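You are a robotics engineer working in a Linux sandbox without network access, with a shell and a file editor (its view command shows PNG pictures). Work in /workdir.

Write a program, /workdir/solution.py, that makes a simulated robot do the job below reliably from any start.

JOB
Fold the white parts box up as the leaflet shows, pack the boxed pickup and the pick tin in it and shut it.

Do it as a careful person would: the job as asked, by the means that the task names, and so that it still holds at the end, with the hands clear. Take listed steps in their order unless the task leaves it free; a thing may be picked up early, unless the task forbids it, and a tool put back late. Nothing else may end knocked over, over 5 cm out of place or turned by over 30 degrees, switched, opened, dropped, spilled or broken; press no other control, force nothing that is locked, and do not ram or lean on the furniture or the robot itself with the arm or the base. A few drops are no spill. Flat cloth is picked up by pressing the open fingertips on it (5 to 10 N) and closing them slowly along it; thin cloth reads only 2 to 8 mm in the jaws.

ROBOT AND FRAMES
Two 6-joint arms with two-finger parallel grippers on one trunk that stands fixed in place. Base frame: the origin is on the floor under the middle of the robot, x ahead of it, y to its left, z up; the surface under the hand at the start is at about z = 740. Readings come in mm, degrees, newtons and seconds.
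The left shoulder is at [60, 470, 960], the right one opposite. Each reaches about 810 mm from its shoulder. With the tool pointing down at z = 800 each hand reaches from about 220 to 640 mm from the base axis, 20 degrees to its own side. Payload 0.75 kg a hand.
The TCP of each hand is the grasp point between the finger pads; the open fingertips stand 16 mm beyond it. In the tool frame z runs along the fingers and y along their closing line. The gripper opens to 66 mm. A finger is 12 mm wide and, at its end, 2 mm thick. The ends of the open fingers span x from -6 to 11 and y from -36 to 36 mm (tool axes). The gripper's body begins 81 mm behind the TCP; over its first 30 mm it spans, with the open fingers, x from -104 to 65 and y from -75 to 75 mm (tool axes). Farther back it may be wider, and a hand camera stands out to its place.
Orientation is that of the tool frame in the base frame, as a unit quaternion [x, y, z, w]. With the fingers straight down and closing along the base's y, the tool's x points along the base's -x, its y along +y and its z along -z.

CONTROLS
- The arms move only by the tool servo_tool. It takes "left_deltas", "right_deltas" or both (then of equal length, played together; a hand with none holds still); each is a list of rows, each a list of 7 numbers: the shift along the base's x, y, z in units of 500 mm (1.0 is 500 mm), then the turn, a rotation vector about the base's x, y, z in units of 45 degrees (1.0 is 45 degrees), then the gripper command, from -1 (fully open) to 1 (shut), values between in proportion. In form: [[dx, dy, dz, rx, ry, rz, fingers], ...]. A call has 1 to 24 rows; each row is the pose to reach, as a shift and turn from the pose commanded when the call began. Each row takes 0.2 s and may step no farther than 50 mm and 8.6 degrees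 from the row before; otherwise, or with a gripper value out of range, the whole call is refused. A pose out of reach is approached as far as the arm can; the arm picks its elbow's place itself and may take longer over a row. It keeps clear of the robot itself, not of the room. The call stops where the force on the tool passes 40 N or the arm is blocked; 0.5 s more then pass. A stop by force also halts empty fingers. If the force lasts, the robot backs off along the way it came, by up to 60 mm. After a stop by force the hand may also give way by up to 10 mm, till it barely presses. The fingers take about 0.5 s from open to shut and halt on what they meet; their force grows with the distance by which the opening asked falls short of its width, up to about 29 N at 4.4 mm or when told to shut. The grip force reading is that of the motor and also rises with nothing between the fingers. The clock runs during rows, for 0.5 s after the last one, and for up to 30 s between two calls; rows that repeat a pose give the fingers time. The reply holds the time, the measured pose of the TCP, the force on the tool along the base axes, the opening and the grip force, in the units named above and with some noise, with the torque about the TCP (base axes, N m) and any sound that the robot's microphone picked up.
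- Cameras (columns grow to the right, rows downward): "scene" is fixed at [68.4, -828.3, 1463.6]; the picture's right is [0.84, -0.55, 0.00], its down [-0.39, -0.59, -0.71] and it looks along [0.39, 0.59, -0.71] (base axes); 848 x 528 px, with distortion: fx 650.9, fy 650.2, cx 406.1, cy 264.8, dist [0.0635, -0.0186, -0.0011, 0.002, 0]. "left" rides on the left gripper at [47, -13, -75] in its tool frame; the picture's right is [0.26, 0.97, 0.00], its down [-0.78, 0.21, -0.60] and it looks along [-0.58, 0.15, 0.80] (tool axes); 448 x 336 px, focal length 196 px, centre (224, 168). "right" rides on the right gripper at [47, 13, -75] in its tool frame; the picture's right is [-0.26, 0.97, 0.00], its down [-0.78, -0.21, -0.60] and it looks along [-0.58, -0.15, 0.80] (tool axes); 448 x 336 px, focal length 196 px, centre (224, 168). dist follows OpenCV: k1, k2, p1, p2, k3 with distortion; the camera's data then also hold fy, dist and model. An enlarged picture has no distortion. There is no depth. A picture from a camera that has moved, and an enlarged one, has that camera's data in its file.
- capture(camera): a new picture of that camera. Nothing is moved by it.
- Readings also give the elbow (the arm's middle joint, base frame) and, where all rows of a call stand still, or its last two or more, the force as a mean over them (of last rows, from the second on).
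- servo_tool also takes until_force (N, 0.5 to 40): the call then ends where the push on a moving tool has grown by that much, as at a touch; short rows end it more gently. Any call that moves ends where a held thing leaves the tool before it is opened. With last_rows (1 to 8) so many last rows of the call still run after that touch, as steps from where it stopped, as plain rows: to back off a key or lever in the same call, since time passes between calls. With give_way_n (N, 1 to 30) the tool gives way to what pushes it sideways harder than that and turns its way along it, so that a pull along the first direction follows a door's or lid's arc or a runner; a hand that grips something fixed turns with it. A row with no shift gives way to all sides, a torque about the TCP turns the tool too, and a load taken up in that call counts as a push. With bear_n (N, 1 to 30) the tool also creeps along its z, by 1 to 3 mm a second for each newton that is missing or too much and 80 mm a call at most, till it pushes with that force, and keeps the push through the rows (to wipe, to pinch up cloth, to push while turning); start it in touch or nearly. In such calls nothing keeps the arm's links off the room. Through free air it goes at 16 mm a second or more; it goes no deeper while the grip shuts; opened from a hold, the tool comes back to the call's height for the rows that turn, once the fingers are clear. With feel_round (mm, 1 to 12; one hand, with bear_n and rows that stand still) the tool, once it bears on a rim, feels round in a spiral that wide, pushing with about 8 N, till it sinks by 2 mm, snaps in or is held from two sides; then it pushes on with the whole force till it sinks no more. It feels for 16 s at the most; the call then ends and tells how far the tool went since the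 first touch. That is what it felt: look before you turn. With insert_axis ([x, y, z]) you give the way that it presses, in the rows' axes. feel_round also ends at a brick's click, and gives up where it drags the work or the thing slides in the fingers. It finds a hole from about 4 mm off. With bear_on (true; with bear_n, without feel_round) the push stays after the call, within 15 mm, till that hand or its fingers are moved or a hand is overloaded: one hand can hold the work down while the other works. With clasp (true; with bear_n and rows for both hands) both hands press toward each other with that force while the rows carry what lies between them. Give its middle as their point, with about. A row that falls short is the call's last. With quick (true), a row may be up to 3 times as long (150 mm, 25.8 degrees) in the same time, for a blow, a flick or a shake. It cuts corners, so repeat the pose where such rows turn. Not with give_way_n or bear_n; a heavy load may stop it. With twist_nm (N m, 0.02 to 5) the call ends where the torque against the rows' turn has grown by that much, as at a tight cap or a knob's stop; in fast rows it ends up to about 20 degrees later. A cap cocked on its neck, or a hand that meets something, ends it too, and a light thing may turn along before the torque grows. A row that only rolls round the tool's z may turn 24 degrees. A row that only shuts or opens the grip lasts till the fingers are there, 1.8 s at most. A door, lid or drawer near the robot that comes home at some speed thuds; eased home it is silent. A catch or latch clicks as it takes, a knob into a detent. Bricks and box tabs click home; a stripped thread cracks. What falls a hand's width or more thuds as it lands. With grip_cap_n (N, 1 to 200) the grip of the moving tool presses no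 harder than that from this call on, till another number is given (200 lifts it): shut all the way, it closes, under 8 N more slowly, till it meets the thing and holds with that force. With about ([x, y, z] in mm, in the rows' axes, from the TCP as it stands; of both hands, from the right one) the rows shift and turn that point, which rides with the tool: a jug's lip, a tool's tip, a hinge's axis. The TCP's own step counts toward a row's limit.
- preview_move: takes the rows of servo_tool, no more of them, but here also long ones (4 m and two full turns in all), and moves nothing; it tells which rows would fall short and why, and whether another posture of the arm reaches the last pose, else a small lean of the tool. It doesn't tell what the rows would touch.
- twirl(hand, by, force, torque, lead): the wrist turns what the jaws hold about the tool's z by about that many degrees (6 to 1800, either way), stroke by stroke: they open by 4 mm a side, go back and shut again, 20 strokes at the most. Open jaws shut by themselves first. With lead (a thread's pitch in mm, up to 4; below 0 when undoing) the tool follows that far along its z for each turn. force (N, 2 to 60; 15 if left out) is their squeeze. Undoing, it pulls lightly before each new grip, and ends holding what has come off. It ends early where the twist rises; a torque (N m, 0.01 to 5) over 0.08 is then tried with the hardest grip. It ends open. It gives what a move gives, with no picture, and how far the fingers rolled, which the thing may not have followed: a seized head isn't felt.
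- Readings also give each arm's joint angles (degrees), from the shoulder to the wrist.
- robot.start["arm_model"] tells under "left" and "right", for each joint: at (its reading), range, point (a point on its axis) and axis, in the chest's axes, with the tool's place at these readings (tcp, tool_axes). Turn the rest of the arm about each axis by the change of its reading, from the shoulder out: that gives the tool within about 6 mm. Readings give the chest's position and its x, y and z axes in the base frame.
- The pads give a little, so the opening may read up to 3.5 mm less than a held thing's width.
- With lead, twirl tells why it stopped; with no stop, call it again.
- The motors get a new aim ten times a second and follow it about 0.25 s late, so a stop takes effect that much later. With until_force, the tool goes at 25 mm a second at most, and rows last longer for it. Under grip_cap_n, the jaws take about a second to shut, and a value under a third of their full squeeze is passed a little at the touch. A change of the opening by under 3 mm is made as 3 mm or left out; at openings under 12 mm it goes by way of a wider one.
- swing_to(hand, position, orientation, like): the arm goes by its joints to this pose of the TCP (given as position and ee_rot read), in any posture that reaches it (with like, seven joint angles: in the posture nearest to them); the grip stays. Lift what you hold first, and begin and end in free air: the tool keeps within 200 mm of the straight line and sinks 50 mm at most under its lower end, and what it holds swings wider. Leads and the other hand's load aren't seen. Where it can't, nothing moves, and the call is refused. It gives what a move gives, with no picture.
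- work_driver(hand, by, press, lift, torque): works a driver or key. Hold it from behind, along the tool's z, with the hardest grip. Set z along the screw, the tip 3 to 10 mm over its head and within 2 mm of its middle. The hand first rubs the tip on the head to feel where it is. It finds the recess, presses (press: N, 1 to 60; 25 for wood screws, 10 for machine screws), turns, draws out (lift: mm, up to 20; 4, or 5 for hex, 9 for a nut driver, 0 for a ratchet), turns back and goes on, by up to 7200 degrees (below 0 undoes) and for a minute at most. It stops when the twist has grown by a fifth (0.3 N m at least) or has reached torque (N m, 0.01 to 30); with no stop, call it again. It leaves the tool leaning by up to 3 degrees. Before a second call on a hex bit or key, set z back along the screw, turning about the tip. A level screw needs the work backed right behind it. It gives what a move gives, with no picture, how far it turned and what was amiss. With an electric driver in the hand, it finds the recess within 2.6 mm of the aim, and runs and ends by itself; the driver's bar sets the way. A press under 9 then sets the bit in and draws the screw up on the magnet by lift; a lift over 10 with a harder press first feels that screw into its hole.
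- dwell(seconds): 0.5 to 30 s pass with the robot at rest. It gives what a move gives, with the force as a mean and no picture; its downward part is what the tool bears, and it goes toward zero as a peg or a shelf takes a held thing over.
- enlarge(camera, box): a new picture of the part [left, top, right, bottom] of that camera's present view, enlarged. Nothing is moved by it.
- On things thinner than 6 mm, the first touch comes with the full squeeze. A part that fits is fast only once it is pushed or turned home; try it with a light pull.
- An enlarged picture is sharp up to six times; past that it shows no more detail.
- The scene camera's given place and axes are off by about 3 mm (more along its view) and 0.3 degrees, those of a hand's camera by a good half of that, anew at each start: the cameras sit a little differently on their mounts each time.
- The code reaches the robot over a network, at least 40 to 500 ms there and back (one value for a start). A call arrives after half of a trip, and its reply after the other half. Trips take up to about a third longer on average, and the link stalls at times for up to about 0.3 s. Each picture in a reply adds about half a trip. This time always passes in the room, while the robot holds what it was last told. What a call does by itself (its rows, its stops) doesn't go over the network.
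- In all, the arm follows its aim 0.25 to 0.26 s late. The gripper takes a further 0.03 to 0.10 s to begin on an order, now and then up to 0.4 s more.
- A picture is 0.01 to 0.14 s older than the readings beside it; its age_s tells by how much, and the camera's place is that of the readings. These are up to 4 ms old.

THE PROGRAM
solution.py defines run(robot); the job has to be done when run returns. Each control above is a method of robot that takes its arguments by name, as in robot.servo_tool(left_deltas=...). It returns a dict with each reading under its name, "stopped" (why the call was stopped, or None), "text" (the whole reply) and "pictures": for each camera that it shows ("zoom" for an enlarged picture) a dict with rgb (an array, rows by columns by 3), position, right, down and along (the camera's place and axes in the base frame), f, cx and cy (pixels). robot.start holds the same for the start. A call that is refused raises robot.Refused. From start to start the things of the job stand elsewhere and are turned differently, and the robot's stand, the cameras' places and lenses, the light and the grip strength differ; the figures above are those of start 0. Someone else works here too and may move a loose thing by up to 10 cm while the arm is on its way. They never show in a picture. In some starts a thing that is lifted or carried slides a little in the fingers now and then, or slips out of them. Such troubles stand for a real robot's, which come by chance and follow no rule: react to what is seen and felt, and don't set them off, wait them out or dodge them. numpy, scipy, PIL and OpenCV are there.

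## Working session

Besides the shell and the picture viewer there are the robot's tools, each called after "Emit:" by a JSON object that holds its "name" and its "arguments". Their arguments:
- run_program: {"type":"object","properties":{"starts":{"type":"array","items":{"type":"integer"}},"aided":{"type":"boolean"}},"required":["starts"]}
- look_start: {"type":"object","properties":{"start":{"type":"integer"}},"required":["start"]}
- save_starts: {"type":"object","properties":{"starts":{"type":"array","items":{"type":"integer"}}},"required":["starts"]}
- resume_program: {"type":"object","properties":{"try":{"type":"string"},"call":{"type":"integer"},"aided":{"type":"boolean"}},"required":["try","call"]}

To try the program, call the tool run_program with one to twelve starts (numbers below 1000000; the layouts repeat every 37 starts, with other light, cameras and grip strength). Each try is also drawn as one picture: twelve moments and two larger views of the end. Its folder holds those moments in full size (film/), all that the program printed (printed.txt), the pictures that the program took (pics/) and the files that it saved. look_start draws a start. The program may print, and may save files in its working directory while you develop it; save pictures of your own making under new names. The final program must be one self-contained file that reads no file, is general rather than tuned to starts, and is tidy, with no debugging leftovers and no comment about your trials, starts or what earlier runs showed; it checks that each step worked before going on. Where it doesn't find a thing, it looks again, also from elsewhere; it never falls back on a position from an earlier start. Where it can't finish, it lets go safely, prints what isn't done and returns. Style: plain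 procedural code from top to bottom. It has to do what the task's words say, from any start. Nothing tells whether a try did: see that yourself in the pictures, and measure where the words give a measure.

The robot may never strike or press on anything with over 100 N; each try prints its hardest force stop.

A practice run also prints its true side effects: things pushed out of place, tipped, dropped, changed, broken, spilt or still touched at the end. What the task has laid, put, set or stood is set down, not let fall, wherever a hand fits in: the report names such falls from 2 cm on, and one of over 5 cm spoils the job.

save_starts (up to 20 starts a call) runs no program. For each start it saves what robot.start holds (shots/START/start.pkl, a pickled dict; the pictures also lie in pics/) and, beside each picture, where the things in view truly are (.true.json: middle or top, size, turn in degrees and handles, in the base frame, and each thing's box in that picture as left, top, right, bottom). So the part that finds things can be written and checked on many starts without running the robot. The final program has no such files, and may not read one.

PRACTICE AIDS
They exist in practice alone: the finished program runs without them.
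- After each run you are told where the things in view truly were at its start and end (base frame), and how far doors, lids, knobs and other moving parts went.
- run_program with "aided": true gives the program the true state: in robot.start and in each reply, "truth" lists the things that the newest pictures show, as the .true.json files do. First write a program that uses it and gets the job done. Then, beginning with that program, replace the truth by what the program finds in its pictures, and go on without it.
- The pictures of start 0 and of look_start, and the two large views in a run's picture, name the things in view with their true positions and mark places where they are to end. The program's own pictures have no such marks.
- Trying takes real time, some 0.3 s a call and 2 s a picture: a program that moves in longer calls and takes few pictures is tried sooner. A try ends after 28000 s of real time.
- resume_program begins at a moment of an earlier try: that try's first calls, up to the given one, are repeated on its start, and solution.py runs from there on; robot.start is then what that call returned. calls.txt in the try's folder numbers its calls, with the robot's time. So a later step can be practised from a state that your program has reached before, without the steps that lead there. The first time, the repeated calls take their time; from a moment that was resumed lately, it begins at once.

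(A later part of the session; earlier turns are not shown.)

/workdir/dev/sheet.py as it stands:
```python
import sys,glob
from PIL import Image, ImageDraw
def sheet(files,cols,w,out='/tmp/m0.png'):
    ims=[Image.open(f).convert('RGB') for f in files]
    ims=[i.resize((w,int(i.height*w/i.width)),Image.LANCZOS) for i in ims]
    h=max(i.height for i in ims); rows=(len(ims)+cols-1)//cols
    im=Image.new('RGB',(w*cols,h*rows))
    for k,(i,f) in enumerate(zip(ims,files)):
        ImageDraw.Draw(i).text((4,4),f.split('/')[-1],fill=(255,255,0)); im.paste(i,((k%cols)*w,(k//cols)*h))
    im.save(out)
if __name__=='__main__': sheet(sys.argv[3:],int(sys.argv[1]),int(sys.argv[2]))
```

```bash
cd /workdir; for d in runs/068_* runs/070_* runs/069_*; do echo == $d; awk '/STEP shut/{f=1} f' $d/log.txt | grep -B3 -A9 'CHECKPOINT raised' | cut -c1-170 | head -14; done 2>/dev/null | head -200
```

```text
== runs/068_start148
  choose left margin 25 
  look148 l119/146 T=89~2(94) I=91~2(85) box=[400.6 -41.9   0.5] off=[-2.4  0.1 -0.5] BAD
    . l #776 tip=[-4.  76.8 51.7] miss=[-4.  -0.7 -2.8] F=[-1 -2 17] w=65.8/0.1 | Sn=90 Ebn=89 B=25 P=60 box=402,-40,0 t0
CHECKPOINT raised call 776
  choose right margin 25 (1, -10)
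    . r #779 tip=[   1.  -257.6   76.6] miss=[ 1.  -2.1 -0.4] F=[ 3 -1 -2] w=0.0/19.0 | 
    . r #780 tip=[  -0.  -200.2  131.3] miss=[-0.   0.2  1.7] F=[ 0 -1 -2] w=0.0/19.1 | B=48 L=3
    . r #781 tip=[   0.  -153.3  153.7] miss=[ 0.  -1.   3.1] F=[ 0 -1 -2] w=11.3/0.1 | B=62 L=5
    . r #782 tip=[  -0.4 -108.1  140.2] miss=[-0.4 -0.5  1.6] F=[-4 -2  1] w=42.0/0.1 | B=76 L=8
    . r #783 tip=[  0.7 -76.8 113.5] miss=[0.7 0.  0.8] F=[-4 -1  2] w=65.8/0.1 | B=90
    . r #784 tip=[  3.6 -62.6  94.3] miss=[ 3.6 -4.1  0.6] F=[-2 -5  3] w=65.8/0.0 | Ebn=92 L=26
    . r #785 tip=[  3.6 -54.7  87.9] miss=[ 3.6 -1.2  2.7] F=[-3 -3  4] w=63.4/0.7 | L=40
    . r #786 tip=[  3.6 -49.   80.8] miss=[ 3.6 -1.4  2.1] F=[-3 -2  4] w=60.7/1.3 | L=53
== runs/068_start149
  choose left margin 24 
  look175 l279/306 T=88~2(94) I=92~2(85) box=[394.3 -43.5   1.7] off=[-7.7 -2.5 -0.3] BAD
    . l #897 tip=[-4.6 76.6 51. ] miss=[-4.6 -0.9 -3.5] F=[ 0 -1 14] w=65.8/0.2 | B=25 box=401,-35,2 t0
CHECKPOINT raised call 897
  choose right margin 22 (1, 0)
    . r #900 tip=[   1.4 -257.6   78.8] miss=[ 1.4 -2.7  0.6] F=[ 3 -1 -2] w=0.0/8.2 | 
    . r #901 tip=[   1.6 -201.9  130.5] miss=[ 1.6 -1.6  0.9] F=[ 0  0 -3] w=0.0/7.8 | B=46 L=3
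    . r #902 tip=[  -0.5 -153.6  152.8] miss=[-0.5 -1.4  2.3] F=[ 0 -1 -2] w=11.2/0.1 | B=61 L=5
    . r #903 tip=[   1.1 -109.3  138.6] miss=[ 1.1 -1.6  0. ] F=[-2 -3  2] w=42.0/0.2 | B=74 L=7
    . r #904 tip=[  1.  -77.7 113.5] miss=[ 1.  -0.9  0.8] F=[-1 -2  2] w=65.5/0.1 | B=88
    . r #905 tip=[  4.1 -64.6  92. ] miss=[ 4.1 -6.1 -1.7] F=[-3 -5  3] w=65.5/0.1 | Ebn=94 B=91 L=20
    . r #906 tip=[  5.3 -56.6  84.6] miss=[ 5.3 -3.1 -0.5] F=[-2 -5  4] w=62.7/0.7 | L=35
    . r #907 tip=[  5.2 -51.5  79.1] miss=[ 5.2 -3.9  0.4] F=[-2 -3  5] w=60.2/0.9 | L=47
== runs/068_start150
  choose left margin 25 
  look163 l291/320 T=89~1(94) I=91~2(86) box=[392.5 -48.   -2. ] off=[ 4.5  2.  -0. ]
    . l #818 tip=[-5.3 74.4 51.5] miss=[-5.3 -3.1 -3. ] F=[ 2 -2 16] w=65.5/0.1 | B=26 P=51 box=387,-45,-2 t0
CHECKPOINT raised call 818
  choose right margin 25 (1, -10)
    . r #821 tip=[  -1.3 -254.1   79.7] miss=[-1.3  0.1  0.1] F=[-1 -1 -1] w=0.0/13.7 | 
    . r #822 tip=[  -0.7 -198.9  134. ] miss=[-0.7  1.4  4.3] F=[ 1 -1 -3] w=0.0/14.1 | B=48 L=3
    . r #823 tip=[  -2.2 -148.3  156.3] miss=[-2.2  3.9  5.8] F=[ 1 -1 -3] w=11.2/0.0 | B=63 L=5
    . r #824 tip=[  -1.3 -102.2  141.8] miss=[-1.3  5.4  3.2] F=[-3 -2  1] w=41.7/0.2 | B=77 L=7
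    . r #825 tip=[ -1.3 -70.5 115.4] miss=[-1.3  6.3  2.7] F=[-2 -3  2] w=65.8/0.1 | B=91 L=9
    . r #826 tip=[  2.  -53.4  96.3] miss=[2.  5.1 2.6] F=[-1 -2  4] w=66.0/0.0 | L=33
    . r #827 tip=[  1.4 -46.8  88.3] miss=[1.4 6.7 3.2] F=[ 0 -3  4] w=63.3/1.1 | L=45
    . r #828 tip=[  1.7 -44.6  78.6] miss=[ 1.7  3.  -0. ] F=[-3 -7  5] w=60.4/2.0 | L=56
== runs/068_start152
  choose left margin 25 
  look150 l283/311  box=[395.  -39.3  -0.3] off=[-2.  -0.3 -0.3]
    . l #762 tip=[ 1.7 80.1 55.3] miss=[1.7 2.6 0.8] F=[ 0  1 17] w=65.5/0.5 | B=26 P=57
CHECKPOINT raised call 762
  choose right margin 25 (1, -10)
    . r #765 tip=[  -0.2 -256.2   77.8] miss=[-0.2 -1.8 -1.4] F=[ 2  0 -1] w=0.0/18.4 | 
    . r #766 tip=[  -1.7 -200.6  130.8] miss=[-1.7 -0.3  1.1] F=[ 0  0 -2] w=0.0/18.3 | B=48 L=3
    . r #767 tip=[  -0.7 -153.4  152.6] miss=[-0.7 -1.1  2. ] F=[ 0 -1 -2] w=11.2/0.1 | B=62 L=5
    . r #768 tip=[  -1.6 -108.6  138.4] miss=[-1.6 -1.  -0.2] F=[-3 -2  0] w=41.9/0.1 | B=76 L=7
    . r #769 tip=[ -1.6 -77.2 112.8] miss=[-1.6 -0.3 -0. ] F=[-3 -4  2] w=65.5/0.0 | B=91
    . r #770 tip=[  1.9 -62.6  93.2] miss=[ 1.9 -4.1 -0.5] F=[-2 -5  4] w=65.5/0.1 | L=28
    . r #771 tip=[  2.2 -55.1  86.3] miss=[ 2.2 -1.6  1.2] F=[-2 -3  5] w=63.1/1.5 | L=42
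    . r #772 tip=[  1.7 -49.5  79.7] miss=[ 1.7 -1.8  1. ] F=[-2 -4  4] w=60.4/1.0 | L=53
== runs/068_start153
  choose left margin 25 
  look163 l260/304 T=88~2(93) I=91~2(86) box=[394.6 -42.1  -0.5] off=[-0.4  4.9  0.5]
    . l #849 tip=[-3.6 75.1 51.5] miss=[-3.6 -2.4 -3. ] F=[ 1 -2 14] w=65.8/0.1 | B=26 P=57 box=395,-43,-1 t0
CHECKPOINT raised call 849
  choose right margin 25 (1, -10)
    . r #852 tip=[   1.1 -255.6   78.5] miss=[ 1.1 -1.2 -0.7] F=[ 0 -1  1] w=0.0/11.4 | 
    . r #853 tip=[   1.1 -200.6  131. ] miss=[ 1.1 -0.2  1.4] F=[ 1 -1 -3] w=0.0/11.8 | B=47 L=3
    . r #854 tip=[   2.  -152.   153.7] miss=[2.  0.2 3.1] F=[-2  0 -2] w=10.4/0.1 | B=62 L=5
    . r #855 tip=[   0.9 -107.5  139.4] miss=[0.9 0.2 0.8] F=[-3 -2  1] w=42.1/0.1 | B=75 L=7
    . r #856 tip=[  0.5 -76.4 113.2] miss=[0.5 0.5 0.4] F=[-2 -2  1] w=65.8/0.1 | B=89
    . r #857 tip=[  5.2 -62.3  93.8] miss=[ 5.2 -3.8  0.1] F=[-3 -4  3] w=65.8/0.1 | L=25
    . r #858 tip=[  5.2 -54.8  87.2] miss=[ 5.2 -1.3  2. ] F=[-2 -3  5] w=63.4/1.3 | L=38
    . r #859 tip=[  4.8 -49.   80.5] miss=[ 4.8 -1.4  1.9] F=[-1 -3  4] w=61.1/1.1 | L=51
== runs/068_start155
  choose left margin 25 
  look139 l280/310 T=90~2(94) I=90~2(85) box=[394.9 -40.9   0.1] off=[-2.1  3.1  0.1] BAD
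    . l #709 tip=[ 2.4 79.7 54.2] miss=[ 2.4  2.2 -0.3] F=[ 1  2 17] w=66.0/0.1 | B=25 P=57
CHECKPOINT raised call 709
  choose right margin 25 (1, -10)
    . r #712 tip=[   0.9 -256.8   80.2] miss=[ 0.9 -1.7  2.3] F=[ 4 -2 -2] w=0.0/25.7 | B=28
    . r #713 tip=[  -0.7 -199.9  131.1] miss=[-0.7  0.5  1.4] F=[-1 -1 -2] w=0.0/25.8 | B=48 L=3
    . r #714 tip=[  -0.6 -152.4  153.2] miss=[-0.6 -0.1  2.6] F=[ 0 -2 -3] w=16.3/1.2 | B=63 L=6
    . r #715 tip=[  -0.4 -108.3  141.6] miss=[-0.4 -0.6  3. ] F=[-3 -3  1] w=42.1/0.0 | B=76 L=8
    . r #716 tip=[  0.8 -77.5 113.6] miss=[ 0.8 -0.6  0.9] F=[-2 -1  0] w=65.6/0.0 | B=90
    . r #717 tip=[  2.5 -60.8  95.3] miss=[ 2.5 -2.3  1.6] F=[-4 -4  4] w=65.6/0.1 | L=30
    . r #718 tip=[  2.2 -53.5  87.7] miss=[2.2 0.  2.6] F=[-2 -3  4] w=63.1/0.4 | L=43
    . r #719 tip=[  2.3 -48.5  80.4] miss=[ 2.3 -0.9  1.8] F=[-3 -3  4] w=60.6/1.4 | L=54
== runs/068_start156
== runs/068_start158
  choose left margin 25 
  look150 l247/316 I=93~1(89) box=[394.7 -43.3  -0.2] off=[1.7 5.7 0.8]
    . l #795 tip=[ 0.5 78.7 54.1] miss=[ 0.5  1.2 -0.4] F=[ 2  2 17] w=65.8/0.0 | B=26 P=58
CHECKPOINT raised call 795
  choose right margin 25 (1, -10)
    . r #798 tip=[   2.1 -257.5   78.7] miss=[ 2.1 -2.9 -0.1] F=[ 4 -2 -3] w=0.7/0.2 | 
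    . r #799 tip=[   2.8 -203.   129.7] miss=[ 2.8 -2.6 -0. ] F=[-1 -1 -2] w=0.7/0.1 | B=48 L=3
    . r #800 tip=[   1.8 -154.2  152.6] miss=[ 1.8 -2.   2. ] F=[ 1  0 -2] w=11.3/0.1 | B=62 L=5
    . r #801 tip=[   2.4 -109.6  138. ] miss=[ 2.4 -2.  -0.6] F=[-1 -2  1] w=41.4/0.1 | B=76 L=7
    . r #802 tip=[  2.9 -79.6 112.9] miss=[ 2.9 -2.8  0.2] F=[-4 -2  1] w=65.8/0.0 | B=90
    . r #803 tip=[  6.1 -65.1  92.3] miss=[ 6.1 -6.6 -1.4] F=[-3 -6  3] w=65.8/0.0 | L=28
    . r #804 tip=[  5.8 -58.2  85.9] miss=[ 5.8 -4.7  0.7] F=[-2 -3  5] w=63.2/1.2 | L=41
    . r #805 tip=[  5.8 -51.8  78.4] miss=[ 5.8 -4.2 -0.2] F=[-2 -2  4] w=60.5/0.6 | L=55
== runs/068_start161
  choose left margin 25 
  look141 l287/320  box=[395.4 -41.5  -0.6] off=[-3.6  0.5  0.4]
    . l #743 tip=[ 1.4 77.6 54.4] miss=[ 1.4  0.1 -0.1] F=[ 1  0 17] w=65.9/0.0 | B=25
CHECKPOINT raised call 743
  choose right margin 25 (1, -10)
    . r #746 tip=[  -1.6 -256.1   76.6] miss=[-1.6 -0.5 -0.1] F=[1 0 2] w=0.0/24.3 | B=27
    . r #747 tip=[  -1.8 -199.   131.4] miss=[-1.8  1.4  1.7] F=[ 0 -1 -2] w=0.0/24.1 | B=48 L=4
    . r #748 tip=[  -1.6 -151.   152.6] miss=[-1.6  1.2  2. ] F=[ 0 -1 -3] w=11.1/0.0 | B=63 L=6
    . r #749 tip=[  -3.2 -107.2  139.7] miss=[-3.2  0.4  1.1] F=[-3 -3  1] w=41.8/0.0 | B=76 L=8
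    . r #750 tip=[ -2.  -75.9 113. ] miss=[-2.   1.   0.2] F=[-3 -3  1] w=65.9/0.1 | B=91
    . r #751 tip=[  1.2 -62.5  93.5] miss=[ 1.2 -4.  -0.2] F=[-2 -4  2] w=65.9/0.0 | L=28
    . r #752 tip=[  1.1 -54.9  87. ] miss=[ 1.1 -1.4  1.8] F=[-2 -4  5] w=63.3/1.2 | L=42
    . r #753 tip=[  1.  -48.3  79.3] miss=[ 1.  -0.7  0.7] F=[-2 -2  5] w=60.3/0.4 | L=56
== runs/068_start164
  choose left margin 25 
  look166 l264/323 T=86~2(92) I=94~2(88) box=[395.9 -43.9  -0.1] off=[ 2.9  5.1 -0.1] BAD
    . l #847 tip=[ 1.5 79.  55.5] miss=[1.5 1.5 1. ] F=[-1  1 18] w=66.0/0.1 | B=26 P=56
CHECKPOINT raised call 847
  choose right margin 20 (1, 0)
    . r #850 tip=[   1.3 -254.    80. ] miss=[1.3 0.5 1. ] F=[ 3 -1 -3] w=0.0/26.0 | B=28
    . r #851 tip=[  -2.8 -198.8  130.9] miss=[-2.8  1.6  1.2] F=[-1 -1 -2] w=0.0/25.7 | B=48 L=3
    . r #852 tip=[  -1.9 -149.5  151.6] miss=[-1.9  2.7  1. ] F=[-1 -1 -2] w=11.2/0.0 | B=63 L=5
    . r #853 tip=[  -2.9 -105.3  139.1] miss=[-2.9  2.4  0.5] F=[-3 -2  2] w=41.9/0.1 | B=77 L=7
    . r #854 tip=[ -2.8 -75.1 113. ] miss=[-2.8  1.7  0.2] F=[-3 -3  1] w=66.0/0.0 | B=91
    . r #855 tip=[ -0.8 -56.5  94.5] miss=[-0.8  2.   0.8] F=[-2 -3  3] w=66.0/0.0 | L=34
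    . r #856 tip=[ -1.  -49.6  85.8] miss=[-1.   3.9  0.7] F=[-2 -3  5] w=63.5/1.6 | L=47
    . r #857 tip=[  0.1 -48.3  77.8] miss=[ 0.1 -0.7 -0.9] F=[-4 -6  5] w=61.1/1.9 | L=56
== runs/068_start165
  choose left margin 25 
  look181 l119/148 T=88~2(93) I=91~2(86) Ebn=94~1(89) box=[394.1 -41.8   0.3] off=[ 1.1 -1.8  0.3] BAD
    . l #935 tip=[ 0.5 78.3 52.6] miss=[ 0.5  0.8 -1.9] F=[ 3 -2 16] w=65.4/0.1 | Sn=90 Ebn=89 B=25 P=62 box=393,-38,1 t0
CHECKPOINT raised call 935
  choose right margin 25 (1, -10)
    . r #938 tip=[  -0.5 -259.1   73.6] miss=[-0.5 -2.9 -1.6] F=[-3 -1  1] w=0.0/0.6 | 
    . r #939 tip=[   0.9 -200.4  130.4] miss=[ 0.9 -0.1  0.7] F=[ 0  0 -2] w=0.0/0.7 | B=47 L=3
    . r #940 tip=[   3.5 -151.1  152.8] miss=[3.5 1.1 2.3] F=[ 1  0 -2] w=10.6/0.0 | B=62 L=6
    . r #941 tip=[   0.5 -107.6  139.5] miss=[0.5 0.1 0.9] F=[-4 -3  2] w=42.2/0.1 | B=76 L=8
    . r #942 tip=[ -0.6 -78.  111.4] miss=[-0.6 -1.1 -1.4] F=[-3 -3  3] w=65.7/0.0 | B=89
    . r #943 tip=[  3.9 -61.8  92.1] miss=[ 3.9 -3.3 -1.7] F=[-3 -4  3] w=66.1/0.0 | Ebn=92 L=28
    . r #944 tip=[  4.1 -54.3  85.1] miss=[ 4.1 -0.8 -0.1] F=[-3 -3  5] w=63.5/0.7 | L=42
    . r #945 tip=[  3.9 -48.3  77.4] miss=[ 3.9 -0.7 -1.2] F=[ 0 -2  4] w=60.8/0.5 | L=56
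== runs/068_start167
  choose left margin 25 
  look148 l297/312  box=[394.  -44.   -0.1] off=[-1.   5.   0.9]
    . l #757 tip=[ 2.3 78.5 54.7] miss=[2.3 1.  0.2] F=[ 0  2 19] w=65.9/0.0 | B=26 P=56
CHECKPOINT raised call 757
  choose right margin 25 (1, -10)
    . r #760 tip=[   0.9 -255.3   81.1] miss=[ 0.9 -1.5  0.7] F=[ 1 -1  0] w=0.0/24.5 | 
    . r #761 tip=[   0.4 -199.9  129.7] miss=[ 0.4  0.4 -0. ] F=[ 1  0 -3] w=0.0/24.2 | B=48 L=3
    . r #762 tip=[   0.1 -150.4  152.4] miss=[0.1 1.8 1.9] F=[ 2 -1 -3] w=12.2/0.0 | B=64 L=5
    . r #763 tip=[   0.2 -107.3  139.5] miss=[0.2 0.3 1. ] F=[-3 -2  2] w=41.9/0.1 | B=77 L=7
    . r #764 tip=[  1.6 -76.1 113.4] miss=[1.6 0.8 0.7] F=[-3 -3  2] w=65.9/0.0 | B=91 L=9 box=394,-49,-1 t0
    . r #765 tip=[  3.5 -58.7  94.2] miss=[ 3.5 -0.2  0.5] F=[-3 -3  3] w=65.9/0.1 | L=33
    . r #766 tip=[  3.4 -52.4  86.9] miss=[3.4 1.1 1.7] F=[-1 -2  4] w=63.4/0.7 | L=46
    . r #767 tip=[  3.9 -49.4  78.4] miss=[ 3.9 -1.8 -0.2] F=[-5 -6  7] w=60.2/1.6 | L=57
== runs/070_start149
  choose left margin 25 
  look151 l270/308 T=89~2(94) I=91~1(85) Ebn=94~1(89) box=[394.7 -39.3   0.2] off=[-7.3 -1.3 -0.8] BAD
    . l #771 tip=[-1.2 75.5 51.8] miss=[-1.2 -2.  -2.7] F=[ 3 -2 17] w=65.8/0.0 | Sn=90 Ebn=89 B=25 box=401,-34,0 t0
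CHECKPOINT raised call 771
  choose right margin 25 (1, -10)
    . r #774 tip=[  -0.6 -256.7   76.1] miss=[-0.6 -1.7 -1.9] F=[ 0 -2 -1] w=0.0/11.4 | 
    . r #775 tip=[   0.  -200.7  132.7] miss=[ 0.  -0.4  3.1] F=[ 0  0 -2] w=0.0/11.3 | B=48 L=3
    . r #776 tip=[  -0.5 -152.5  154.3] miss=[-0.5 -0.3  3.7] F=[ 0 -1 -3] w=11.2/0.1 | B=62 L=5
    . r #777 tip=[  -0.2 -109.2  141.2] miss=[-0.2 -1.5  2.7] F=[-3 -2  1] w=42.0/0.1 | B=75 L=7
    . r #778 tip=[  0.5 -79.3 115.1] miss=[ 0.5 -2.4  2.3] F=[-3 -2  1] w=65.8/0.0 | B=88
    . r #779 tip=[  3.8 -65.   93.9] miss=[ 3.8 -6.5  0.2] F=[-2 -5  2] w=65.8/0.1 | Ebn=94 B=91 L=23
    . r #780 tip=[  4.  -56.9  87.4] miss=[ 4.  -3.4  2.2] F=[-2 -4  5] w=63.0/1.2 | L=37
    . r #781 tip=[  4.  -50.8  80.9] miss=[ 4.  -3.2  2.3] F=[-1 -3  4] w=60.5/0.8 | L=50
== runs/070_start151
  choose left margin 23 
  look145 l283/313 T=90~2(94) I=90~2(85) box=[407.2 -45.3   3.2] off=[2.2 4.7 0.2]
    . l #742 tip=[-5.6 73.2 52. ] miss=[-5.6 -4.3 -2.5] F=[ 1 -3 14] w=65.8/0.2 | B=26 P=47 box=404,-47,2 t0
CHECKPOINT raised call 742
  choose right margin 25 (1, 0)
    . r #745 tip=[   0.4 -255.5   82.2] miss=[ 0.4 -1.4  2.3] F=[ 3 -1 -2] w=0.0/16.4 | B=28
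    . r #746 tip=[  -1.8 -198.7  134.1] miss=[-1.8  1.7  4.4] F=[ 1 -1 -2] w=0.0/16.3 | B=48 L=3
    . r #747 tip=[  -0.9 -149.8  157.7] miss=[-0.9  2.4  7.2] F=[ 0 -1 -3] w=11.3/0.1 | B=63 L=5
    . r #748 tip=[  -3.6 -105.3  142.3] miss=[-3.6  2.3  3.8] F=[-2 -1  1] w=41.8/0.0 | B=76 L=7
    . r #749 tip=[ -2.7 -74.3 116.2] miss=[-2.7  2.5  3.5] F=[-3 -3  1] w=65.5/0.1 | B=90
    . r #750 tip=[  0.7 -59.8  97.2] miss=[ 0.7 -1.3  3.5] F=[-2 -4  4] w=65.5/0.0 | L=26
    . r #751 tip=[  0.7 -51.5  89.7] miss=[0.7 2.  4.5] F=[-3 -2  4] w=63.2/1.1 | L=39
    . r #752 tip=[  0.6 -46.7  83.6] miss=[0.6 1.  5. ] F=[-2 -1  4] w=60.6/0.4 | L=49
== runs/070_start156
  choose left margin 25 
  look162 l275/307 T=88~1(92) I=92~1(87) box=[396.4 -42.6   0.7] off=[3.4 5.4 0.7] BAD
    . l #925 tip=[-3.5 75.7 54.1] miss=[-3.5 -1.8 -0.4] F=[ 1 -1 14] w=66.0/0.1 | B=26
CHECKPOINT raised call 925
  choose right margin 25 (1, -10)
    . r #928 tip=[   0.7 -255.7   76.4] miss=[ 0.7 -0.6 -1.4] F=[ 3  0 -3] w=0.0/0.0 | B=28
    . r #929 tip=[   1.6 -200.6  129.7] miss=[ 1.6 -0.3 -0. ] F=[ 0 -1 -2] w=0.0/0.0 | B=48 L=3
    . r #930 tip=[   2.1 -152.1  151.1] miss=[2.1 0.2 0.5] F=[ 0 -1 -3] w=11.2/0.0 | B=63 L=5
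    . r #931 tip=[   2.5 -107.2  137.4] miss=[ 2.5  0.5 -1.1] F=[-4 -2  2] w=41.5/0.1 | B=77 L=7
    . r #932 tip=[  2.8 -77.5 111.3] miss=[ 2.8 -0.7 -1.5] F=[-3 -3  1] w=65.4/0.2 | B=90 L=9
    . r #933 tip=[  6.8 -61.9  92. ] miss=[ 6.8 -3.4 -1.7] F=[-2 -6  3] w=65.4/0.1 | Ebn=94 L=17 box=393,-35,1 t0
    . r #934 tip=[  7.  -57.3  83.3] miss=[ 7.  -3.8 -1.9] F=[-4 -5  3] w=62.6/0.0 | L=28
    . r #935 tip=[  7.2 -51.   78.3] miss=[ 7.2 -3.4 -0.3] F=[-2 -3  4] w=59.8/0.6 | L=42
== runs/070_start157
  choose left margin 25 
  look141 l280/313 T=90~2(94) I=90~2(85) box=[396.2 -45.4   1.2] off=[8.2 2.6 0.2] BAD
```

```bash
cd /workdir; ls runs/070_start161/pics | grep png | awk -F_ '$1>660' | tr '\n' ' '; echo; ls runs/070_start156/pics | grep png | awk -F_ '$1>900' | tr '\n' ' '; echo; sed -n '675,700p' runs/070_start161/calls.txt | cut -c1-200; cat src/d_move.py
```

```text
663_left.png 666_left.png 671_left.png 678_left.png 681_scene.png 682_zoom.png 684_left.png 687_left.png 693_left.png 700_left.png 705_right.png 712_zoom.png 714_left.png 720_right.png 730_right.png 731_zoom.png 735_left.png 754_zoom.png 755_left.png 760_zoom.png 761_scene.png 762_zoom.png 765_left.png 769_left.png 771_zoom.png 774_left.png 778_left.png 780_zoom.png 782_left.png 786_left.png 
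1008_zoom.png 1009_left.png 1015_zoom.png 1016_scene.png 1020_right.png 1025_left.png 1029_right.png 1032_zoom.png 1035_left.png 1038_left.png 1039_zoom.png 1042_zoom.png 1045_left.png 1048_left.png 1049_zoom.png 903_right.png 911_zoom.png 914_left.png 917_left.png 922_left.png 929_left.png 932_scene.png 933_zoom.png 936_left.png 939_left.png 945_left.png 952_left.png 958_right.png 966_zoom.png 968_left.png 974_right.png 985_right.png 986_zoom.png 990_left.png 
675 1375.4 s capture
676 1376.8 s servo_tool
677 1378.3 s servo_tool
678 1380.1 s servo_tool
679 1381.1 s servo_tool
680 1384.2 s servo_tool
681 1385.9 s servo_tool
682 1387.8 s servo_tool
683 1391.0 s servo_tool
684 1393.2 s servo_tool
685 1395.5 s servo_tool
686 1397.8 s servo_tool
687 1399.5 s servo_tool
688 1401.6 s servo_tool
689 1403.8 s servo_tool
690 1405.4 s servo_tool
691 1410.9 s servo_tool
692 1412.3 s servo_tool
693 1412.4 s enlarge
694 1412.7 s capture
695 1414.9 s servo_tool
696 1416.9 s servo_tool
697 1420.3 s servo_tool
698 1423.4 s servo_tool
699 1423.5 s enlarge
700 1424.2 s capture
# ---------------------------------------------------------------- moving the soft arms
# Each joint is a spring with dry friction. A plan is a list of true joint angles, joint torques
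# to bear on the work and openings; the command leads the plan by what spring and friction take.

STIFFNESS = np.radians([64, 240, 227, 20, 37, 10])     # N m a degree
DOWN = turn(0, 180, 0)
FULL = 66.
NO_PUSH = np.zeros(3)
ARMS = {}


def joints(hand):
    """True joint angles by the last readings."""
    return inverse(hand, *read_pose(NOW['reply'], hand)) + MEAN[ERRORS[hand][:6]]


def opening(hand):
    return NOW['reply'][hand + '_gripper_width']


def tip_of(gap=0, finger=0):
    """Tool coordinates of the inner edge of one fingertip (+1 or -1), or of the middle (0)."""
    return np.array([2.5, finger * gap / 2, 16])


def tool_in_box(hand, tip):
    """Where a point of the tool is, and the tool's axes, in the box frame."""
    (p, R), (origin, axes) = forward(hand, joints(hand))[:2], box_pose()
    return (p + R @ tip - origin) @ axes, axes.T @ R


def sag_and_friction(hand, q, torque):
    """Degrees that the joints hang back under the arm's weight, and that their friction takes."""
    points = forward(hand, q)[3]
    elbow, wrist = (points[2:4] - SHOULDER[hand]) @ [cos(q[0]), sin(q[0]), 0]
    weight = np.array([0, .016 * wrist, .012 * (wrist - elbow), 0, 0, 0])
    load = np.abs(weight - torque) * [0, 1, 1, 0, 0, 0]
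    return weight * .12, np.array([.09, .12, .1, .1, .2, .2]) + .1 * load


def adopt(hand):
    """Go on from where the arm is."""
    ARMS[hand].update(q=joints(hand), torque=np.zeros(6), way=np.zeros(6))


def settle(hand):
    """At the start and after a stop, the robot's own command is what keeps the arm where it is."""
    q = inverse(hand, *read_pose(NOW['reply'], hand))
    ARMS[hand]['command'] = forward(hand, q - sag_and_friction(hand, q, 0)[0] - ARMS[hand]['sag'])[:2]
    adopt(hand)


def solve(hand, point, R, tip):
    """Joint angles that put a point of the tool at a point of the box frame; None if there are none."""
    origin, axes = box_pose()
    q = inverse(hand, origin + axes @ (point - R @ tip), axes @ R)
    return q if q is not None and (q > JOINT_LOW).all() and (q < JOINT_HIGH).all() else None


def step_at(hand, point, R, tip, gap, push=NO_PUSH, twist=NO_PUSH):
    """One step of a plan; push (N) and twist (N m) are what the tool puts on the work there."""
    q = solve(hand, np.asarray(point, float), R, tip)
    if q is None:
        raise Failed(f'the {hand} hand cannot reach its work')
    p, tool, joint_axes, points = forward(hand, q)
    axes = box_pose()[1]
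    torque = np.cross(joint_axes, p + tool @ tip - points) @ (axes @ push) / 1000 + joint_axes @ (axes @ twist)
    return q, torque, gap


def line(hand, point, R, tip, gap, push=NO_PUSH, pace=10., after=None, least=1):
    """Plan a straight move of a point of the tool, at pace mm a row."""
    q, torque, _ = after[-1] if after else (ARMS[hand]['q'], ARMS[hand]['torque'], None)
    (p, R0), (origin, axes) = forward(hand, q)[:2], box_pose()
    start, R0 = (p + R0 @ tip - origin) @ axes, axes.T @ R0
    spin = turn_of(R @ R0.T)
    last = step_at(hand, point, R, tip, gap, np.asarray(push, float))
    count = int(np.ceil(max(1, least, np.linalg.norm(point - start) / pace, np.linalg.norm(spin) / 6,
                            np.abs((last[1] - torque) / STIFFNESS).max() / 1.5)))
    plan = list(after or [])
    for part in np.arange(1, count + 1) / count:
        q = step_at(hand, start + part * (point - start), turn(part * spin) @ R0, tip, gap)[0]
        plan.append((q, torque + part * (last[1] - torque), gap))
    return plan


def through(hand, poses, pace=7.):
    """Plan a move through poses (point, R, tip, gap, push), with the opening changing evenly on the way."""
    plan, before = [], ARMS[hand]['gap']
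    for point, R, tip, gap, push in poses:
        done = len(plan)
        plan = line(hand, point, R, tip, gap, push, pace=pace, after=plan, least=abs(gap - before) / pace)
        gaps = np.linspace(before, gap, len(plan) - done + 1)[1:]
        plan[done:], before = [(q, torque, gap) for (q, torque, _), gap in zip(plan[done:], gaps)], gap
    return plan


def arc(hand, goal, gap, after=None):
    """Plan a move by the joints through free air."""
    q = after[-1][0] if after else ARMS[hand]['q']
    count = int(np.ceil(max(1, np.abs((goal - q) / [4, 4, 5, 7, 7, 7]).max())))
    return list(after or []) + [(q + part * (goal - q), np.zeros(6), gap) for part in np.arange(1, count + 1) / count]


def rows_of(hand, plan):
    """Commanded poses for a plan, in small enough steps; the quicker fingers get theirs a row later."""
    arm, rows = ARMS[hand], []
    p0, R0 = arm['command']
    for q, torque, gap in plan:
        arm['way'] = np.clip(arm['way'] + (q - arm['q'] + (torque - arm['torque']) / STIFFNESS) / .15, -1, 1)
        sag, friction = sag_and_friction(hand, q, torque)
        lead = torque / STIFFNESS + friction * arm['way'] - sag - arm['sag']
        p, R = forward(hand, q - MEAN[ERRORS[hand][:6]] + lead)[:2]
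        spin = turn_of(R @ R0.T)
        count = int(max(np.linalg.norm(p - p0) / 49, np.linalg.norm(spin) / 8.5)) + 1
        rows += [(p0 + part * (p - p0), turn(part * spin) @ R0, arm['gap']) for part in np.arange(1, count + 1) / count]
        p0, R0 = p, R
        arm.update(q=q, torque=torque, gap=gap)
    return rows + [(p0, R0, arm['gap'])]


def send(**call):
    """One call to the arms; False if it is refused or stopped, or falls short."""
    try:
        NOW['reply'] = reply = NOW['robot'].servo_tool(**call)
    except NOW['robot'].Refused:
        log('   REFUSED')  # DEV
        return False
    note(reply)  # DEV
    NOW['clicks'] += reply['text'].count('click')
    return not reply['stopped'] and 'out of reach' not in reply['text']


def play(plans, **limits):
    """Play the hands' plans together; False if the robot stopped them."""
    rows = {hand: rows_of(hand, plan) for hand, plan in plans.items()}
    count = max(map(len, rows.values()))
    for first in range(0, count, 24):
        deltas = {}
        for hand, own in rows.items():
            p0, R0 = ARMS[hand]['command']
            part = (own + own[-1:] * count)[first:min(first + 24, count)]
            deltas[hand + '_deltas'] = [[*map(float, (p - p0) / 500), *map(float, turn_of(R @ R0.T) / 45),
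                                         float(np.clip(1 - 2 * gap / FULL, -1, 1))] for p, R, gap in part]
            ARMS[hand]['command'] = part[-1][:2]
        if not send(**deltas, **limits):
            for hand in rows:
                settle(hand)
            return False
    return True


def follow(hand, poses, pace=7., **limits):
    """Move through poses one call at a time, going on where a panel slips off a finger."""
    slipped = False
    for pose in poses:
        for _ in range(3):
            if play({hand: through(hand, [pose], pace)}, **limits):
                if slipped:
                    learn_sag(hand)
                slipped = False
                break
            if 'left the tool' not in str(NOW['reply']['stopped']):
                raise Failed(f'the {hand} hand was stopped')
            slipped = True
        rep('    .', hand, pose[2])  # DEV


def learn_sag(hand):
    """In free air, put the miss of the last move down to the arm's sag."""
    arm = ARMS[hand]
    miss = joints(hand) - arm['q']
    if np.abs(miss + arm['sag']).max() > 5:
        arm['sag'] = np.zeros(6)
        settle(hand)
    else:
        arm.update(sag=arm['sag'] + miss, q=arm['q'] + miss)


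def start_up(robot):
    NOW.update(robot=robot, reply=robot.start, mount={}, clicks=0, tucked=False)
    NOW.update(edge=ROBOT_PLATE[0], leaflet=np.full(PLAN.shape[:2], 999.))
    MEAN[PLACE] = 400, -100, 0      # only the viewpoint from which the search reckons the blank's outline
    for hand in HANDS:
        (p, R), (eye, axes) = read_pose(robot.start, hand), camera_axes(robot.start['pictures'][hand])
        NOW['mount'][hand] = ((eye - p) @ R, R.T @ axes)
        ARMS[hand] = dict(sag=np.zeros(6), gap=opening(hand))
        settle(hand)
    NOW['overview'] = prepare(robot.start['pictures']['scene'], 'scene')
```

```bash
cd /workdir; python3 dev/sheet.py 3 600 runs/070_start161/pics/735_left.png runs/070_start161/pics/754_zoom.png runs/070_start161/pics/755_left.png runs/070_start156/pics/990_left.png runs/070_start156/pics/1008_zoom.png runs/070_start156/pics/1009_left.png; cat src/e_plan.py
```

```text
# ---------------------------------------------------------------- choosing poses

ROBOT_PLATE = (178., 850.)      # the robot's own base plate reaches to this x and this z
HAND_SHAPE = np.array(          # balls round the gripper, tool frame: x, y, z, radius
    [(0, y, z, 24) for y in (-54, -27, 0, 27, 54) for z in (-100, -125)]
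    + [(0, 0, z, 38) for z in (-140, -170, -200)]
    + [(-85, 0, -110, 32), (-85, 0, -135, 32), (-50, 0, -130, 22), (50, 0, -80, 26)], float)
FRONTWARD = np.array([0., 1., 0.])
SIDEWAYS = [(abs(sideways) / 3, (finger, sideways)) for finger in (1, -1) for sideways in range(-30, 31, 10)]


def leaning(out, finger, lean=0., sideways=0.):
    """Tool axes that close along out, with one finger away from it and the hand leaning toward it."""
    upright = np.array([np.cross(finger * out, UP), -finger * out, -UP]).T
    return turn(lean * np.cross(UP, out)) @ turn(sideways * out) @ upright


def hand_balls(hand, q, gap):
    """Middles (base frame) and radii of balls round the hand and forearm, then round the fingers."""
    p, R, _, points = forward(hand, q)
    fingers = [(0, side * (gap / 2 + .2 * back), 16 - back, 4 + .3 * back) for side in (1, -1) for back in (10, 35, 60)]
    shape = np.vstack([HAND_SHAPE, fingers])
    forearm = np.linspace(points[3], points[2], 7)[1:]
    return np.vstack([forearm, p + shape[:, :3] @ R.T]), np.r_[np.full(6, 34.), shape[:, 3]]


def arm_balls(hand, fingers_only):
    """Middles and radii of balls that fill a whole arm as it stands, or its fingers."""
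    q = joints(hand)
    p, R, _, points = forward(hand, q)
    fingers = np.array([(0, side * (opening(hand) / 2 + .2 * back), 16 - back, 4 + .3 * back)
                        for side in (1, -1) for back in range(5, 65, 7)])
    balls = [(p + fingers[:, :3] @ R.T, fingers[:, 3])]
    if not fingers_only:
        bend = SHOULDER[hand] + turn(0, 0, q[0]) @ turn(0, q[1], 0) @ (UPPER_ARM * UP)
        balls += [hand_balls(hand, q, opening(hand)), (np.linspace(points[2], points[3], 13), np.full(13, 40)),
                  (np.linspace(SHOULDER[hand], bend, 13), np.full(13, 45)), (SHOULDER[hand] - [0 * UP, 90 * UP], [85, 95])]
    return [np.concatenate(column) for column in zip(*balls)]


def card_distance(points, frames):
    """Distance of points of the box frame from the nearest panel."""
    nearest = np.full(len(points), np.inf)
    for name, (R, shift) in frames.items():
        own, poly = (points - shift) @ R, np.array(PANELS[name][3])
        beside = np.maximum(np.maximum(poly.min(0) - own[:, :2], own[:, :2] - poly.max(0)), 0)
        nearest = np.minimum(nearest, np.sqrt((beside ** 2).sum(1) + own[:, 2] ** 2))
    return nearest


def clearance(hand, q, gap, frames):
    """How far a hand keeps from the other, the robot's plate, the card and the leaflet, which leans back."""
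    balls, radii = hand_balls(hand, q, gap)
    other = HANDS[hand == 'left']
    others, other_radii = hand_balls(other, ARMS[other]['q'], ARMS[other]['gap'])
    apart = (np.linalg.norm(balls[:, None] - others, axis=2) - radii[:, None] - other_radii).min() - 10
    as_read = hand_balls(hand, q - MEAN[ERRORS[hand][:6]], gap)[0]
    plate = np.linalg.norm(np.maximum(np.minimum(balls, as_read)[:, [0, 2]] - ROBOT_PLATE, 0), axis=1)
    body = in_box(balls[:-6])
    card = np.minimum(card_distance(body, frames), body[:, 2]) - radii[:-6]
    leaflet = np.maximum(NOW['leaflet'][cells(balls)] + .25 * (balls[:, 2] - BENCH), balls[:, 2] - BENCH - 280)
    return min(apart, (plate - radii).min(), card.min() + 5, (leaflet - radii).min())


def ease(hand, q, gap, frames):
    """How far a pose keeps from the joints' limits and from all around it, roughly in mm."""
    if q is None:
        return -99.
    limits = min(2 * (67 - q[1]), q[2] - 28, q[4] - 10, 2 * (122 - q[4]), 110 - abs(q[3]), 172 - abs(q[5]))
    return limits if limits < 0 else min(limits, clearance(hand, q, gap, frames))


def easiest(hand, options, poses_of, frames=None):
    """Of (cost, option) pairs, the margin and option whose poses (point, R, tip, gap) are easiest for the arm."""
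    frames, best = frames or panel_frames(MEAN[3:17]), (-np.inf, -99., None)
    for cost, option in sorted(options, key=lambda pair: pair[0]):
        if 25 - cost > best[0]:
            margin = min(25, *(ease(hand, solve(hand, *pose[:3]), pose[3], frames) for pose in poses_of(option)))
            score = margin - cost - 100 * (margin < 0)
            best = max(best, (score, margin, option), key=lambda entry: entry[0])
    return best[1:]


def choose(hand, options, poses_of, frames=None, least=0.):
    margin, option = easiest(hand, options, poses_of, frames)
    log(f'  choose {hand} margin {margin:.0f}', option if len(str(option)) < 30 else '')  # DEV
    if margin < least:
        raise Failed(f'the {hand} hand has no room for its work')
    return option


def homeward(hand, point):
    return unit((in_box(SHOULDER[hand]) - point) * [1, 1, 0])


def postures(hand, point, yaws=range(-180, 180, 30)):
    """Tool axes, with a cost, that point down or lean back toward the hand's own shoulder."""
    axis = np.cross(UP, homeward(hand, point))
    return [(lean / 6 + abs(off) / 30 + abs(yaw) / 180, turn(lean * turn(0, 0, off) @ axis) @ turn(0, 0, yaw) @ DOWN)
            for lean in (0, 12, 24, 36, 48) for off in ((0, -35, 35) if lean else (0,)) for yaw in yaws]


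# ---------------------------------------------------------------- getting about

def above(hand, point, R, tip, height):
    """The point at some height over another, drawn in toward the shoulder as far as the arm needs."""
    for back in range(0, 200, 10):
        top = np.r_[point[:2], max(point[2], height)] + back * homeward(hand, point)
        q = solve(hand, top, R, tip)
        if q is not None and q[2] > 24:
            return top
    raise Failed(f'the {hand} hand cannot get over its work')


def rise(hand, height):
    """Plan a move straight up, if the fingertips are lower than a height."""
    point, R = tool_in_box(hand, tip_of())
    if ARMS[hand]['torque'].any():
        adopt(hand)
    if point[2] > height - 10:
        return []
    return line(hand, above(hand, point, R, tip_of(), height), R, tip_of(), ARMS[hand]['gap'], pace=25)


def flight(hand, goal, gap, height):
    """Plan the lowest clear way to the joint angles that goal gives for a height."""
    frames, ways = panel_frames(MEAN[3:17]), []
    for extra in (0, 40, 80, 130, 190):
        start = rise(hand, height + extra)
        plan = arc(hand, goal(height + extra), gap, start)
        ways.append((min(clearance(hand, q, gap, frames) for q, _, _ in plan[len(start):]), plan))
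        if ways[-1][0] > 3:
            break
    if len(ways) > 1: log('  flight', hand, [round(w[0]) for w in ways])  # DEV
    return max(ways, key=lambda way: way[0])[1]


def glide(hand, plan, most=99.):
    """Move through free air, to end no farther than so many mm off."""
    if not play({hand: plan}):
        raise Failed(f'the {hand} hand was stopped on its way')
    miss = np.linalg.norm(forward(hand, joints(hand))[0] - forward(hand, plan[-1][0])[0])
    if most < 99 and miss > 5: log(f'   glide miss {miss:.1f}')  # DEV
    if miss > most:
        raise Failed(f'the {hand} hand meets something on its way')
    learn_sag(hand)


def fly(hand, point, R, tip, gap, height=95., check=False):
    """Go to a pose in free air, over anything lower than a height; check has the hand look before it sinks."""
    glide(hand, flight(hand, lambda height: solve(hand, above(hand, point, R, tip, height), R, tip), gap, height))
    if check:
        watch(hand)
    top = above(hand, point, R, tip, min(height, point[2] + 50))
    plan = line(hand, top, R, tip, gap, pace=25) if tool_in_box(hand, tip)[0][2] > top[2] + 10 else []
    if np.linalg.norm(tool_in_box(hand, tip)[0] - point) > 5 or plan:
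        glide(hand, line(hand, point, R, tip, gap, pace=20, after=plan), 11)


def choose_parking(hand):
    """Turn the resting arm as far outward as it takes to clear the scene camera's view of the bench."""
    eye, scored = camera_pose(NOW['overview'])[0], []
    for outward in range(0, 121, 20):
        spin = turn(0, 0, outward * np.sign(SHOULDER[hand][1]))
        q = inverse(hand, SHOULDER[hand] + spin @ [240, 0, -10], spin @ DOWN)
        p, _, _, points = forward(hand, q)
        arm = np.vstack([np.linspace(a, b, 8) for a, b in zip(points[1:4], [points[2], points[3], p])])
        inside = ([300, 500] - np.abs(onto_bench(eye, arm)[:, :2] - [430, -30])).min(1)
        scored.append((inside.clip(0, 100).sum() + outward, outward, q))
    ARMS[hand]['parked'] = min(scored)[2]


def park(*hands, height=110.):
    for hand in hands:
        if np.abs(ARMS[hand]['q'] - ARMS[hand]['parked']).max() > 6:
            glide(hand, flight(hand, lambda _: ARMS[hand]['parked'], FULL, height))


def lowest_tip(R):
    """The corner of the closed fingertips that meets a level face first."""
    return tip_of() - np.clip(R[2] * [40, 14, 0], [-6, -2, 0], [6, 2, 0])


def touch_down(hand, point, R, tip, gap, force, approach=16 * UP):
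    """Set a point of the tool on the work from above and press on it."""
    fly(hand, point + approach, R, tip, gap, check=True)
    glide(hand, line(hand, point + 6 * UP, R, tip, gap, pace=4))
    plan = line(hand, point, R, tip, gap, pace=3)
    if not play({hand: line(hand, point, R, tip, gap, push=-force * UP, after=plan)}):
        raise Failed(f'the {hand} hand was stopped as it pressed')


def holds(hand, spots):
    """Ways to press on some spots of the blank, given best first, with the hand leaning to its own side."""
    origin, axes = box_pose()
    return [(4 * rank + abs(lean - 24) / 6 + abs(yaw) / 180,
             (np.r_[spot, 2 * HALF_CARD], turn(0, 0, yaw) @ turn(0, way * lean, 0) @ DOWN))
            for rank, spot in enumerate(spots) if (origin + axes[:, :2] @ spot)[0] > NOW['edge'] + 20
            for yaw in range(-180, 180, 20) for lean in (12, 24, 36, 45) for way in (1, -1)
            if way * sin(yaw + MEAN[2]) * SHOULDER[hand][1] > 250]


def hold_down(hand, spots):
    """Hold the blank on the bench with both fingertips of the open hand."""
    if not ARMS[hand]['torque'].any():
        park(HANDS[hand == 'left'])
        point, R = choose(hand, holds(hand, spots), lambda option: [(*option, tip_of(), FULL)])
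        touch_down(hand, point, R, lowest_tip(R), FULL, 14)


def lift_off(*hands):
    """Take the pressure off first, so that nothing is dragged, then rise."""
    plans = {}
    for hand in hands:
        point, R = tool_in_box(hand, tip_of())
        plans[hand] = line(hand, point + 2 * UP, R, tip_of(), ARMS[hand]['gap'])
        plans[hand] = line(hand, point + 12 * UP, R, tip_of(), ARMS[hand]['gap'], after=plans[hand])
    play(plans)


# ---------------------------------------------------------------- looking

def close_up():
    origin, axes = box_pose()
    return photo('scene', origin + axes @ [0, -70, 0], 230)


def watch(hand):
    """Make sure, from where the hand is, that the blank is where it was."""
    before = MEAN[PLACE].copy()
    if not (look([photo(hand)], 2) or look([close_up()], 6)) or np.abs(MEAN[PLACE] - before).max() > 14:
        raise Failed('the box is not where it was')


def view_from(hand, point, yaw=0., lean=0.):
    """A picture from the hand, held about so with its fingertips at a point; None if it cannot get there."""
    options = [(cost + abs(turn_of(R @ DOWN.T)[2] - yaw) / 10 + abs(np.degrees(np.arccos(-R[2, 2])) - lean) / 2, R)
               for cost, R in postures(hand, point)]
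    margin, R = easiest(hand, options, lambda R: [(point, R, tip_of(), FULL)])
    if margin > 0:
        fly(hand, point, R, tip_of(), FULL)
        return photo(hand)


def views(*spots):
    """Pictures of the bench: the scene camera's, then the hands' from high over some spots (hand, x, y)."""
    park(*HANDS)
    yield photo('scene')
    for hand, x, y in spots:
        picture = view_from(hand, in_box([x, y, BENCH + 230]))
        if picture:
            yield picture
        park(hand)


def find_blank(moved=8., unsure=None):
    """Look for the blank where it should be, then all over the bench."""
    if moved and look([close_up()], moved, unsure):
        return
    for picture in views(('right', 380, -200), ('left', 380, 50), ('right', 380, -350)):
        if locate(picture, sure_panels(unsure or {})) and look([picture], 1, unsure):
            look([close_up()], 3)
            return
    raise Failed('the box is nowhere to be seen')


def arms_hide(creases):
    """Whether the arms stand between the scene camera and some panels."""
    corners = [corners for name, corners in zip(PANELS, panel_corners()) if name in creases]
    return sample(behind_robot(NOW['overview']), project(NOW['overview'], np.vstack(corners))[None]).mean() > .2


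def measure(hand, **unsure):
    """See where some creases have come to rest; each is given as (least, likeliest, most)."""
    for crease, (_, likeliest, _) in unsure.items():
        MEAN[FOLD[crease]] = likeliest
    unsure = {crease: (least, most) for crease, (least, _, most) in unsure.items()}
    near = photo(hand)
    if arms_hide(unsure):
        park(hand)
    if not look([close_up(), near], 6, unsure):
        let_go()
        find_blank(0, unsure)


def calibrate(hand):
    """Find the arm's joint and camera errors from views of the flat blank."""
    side, seen = (1 if hand == 'left' else -1), 0
    for height, v, lean, yaw in ((170, 90, 12, 0), (70, 70, 0, 60), (70, 70, 12, -60), (70, 50, 36, 0), (70, 90, 24, 30)):
        spots = [np.array([u, side * (v + more), height]) for more in (0, 70, 140) for u in (-30., 40.)]
        picture = next(filter(None, (view_from(hand, spot, side * yaw, lean) for spot in spots)), None)
        seen += bool(picture) and look([picture])
    park(hand)
    if seen < 3:
        raise Failed(f'the {hand} hand cannot see the blank')
```

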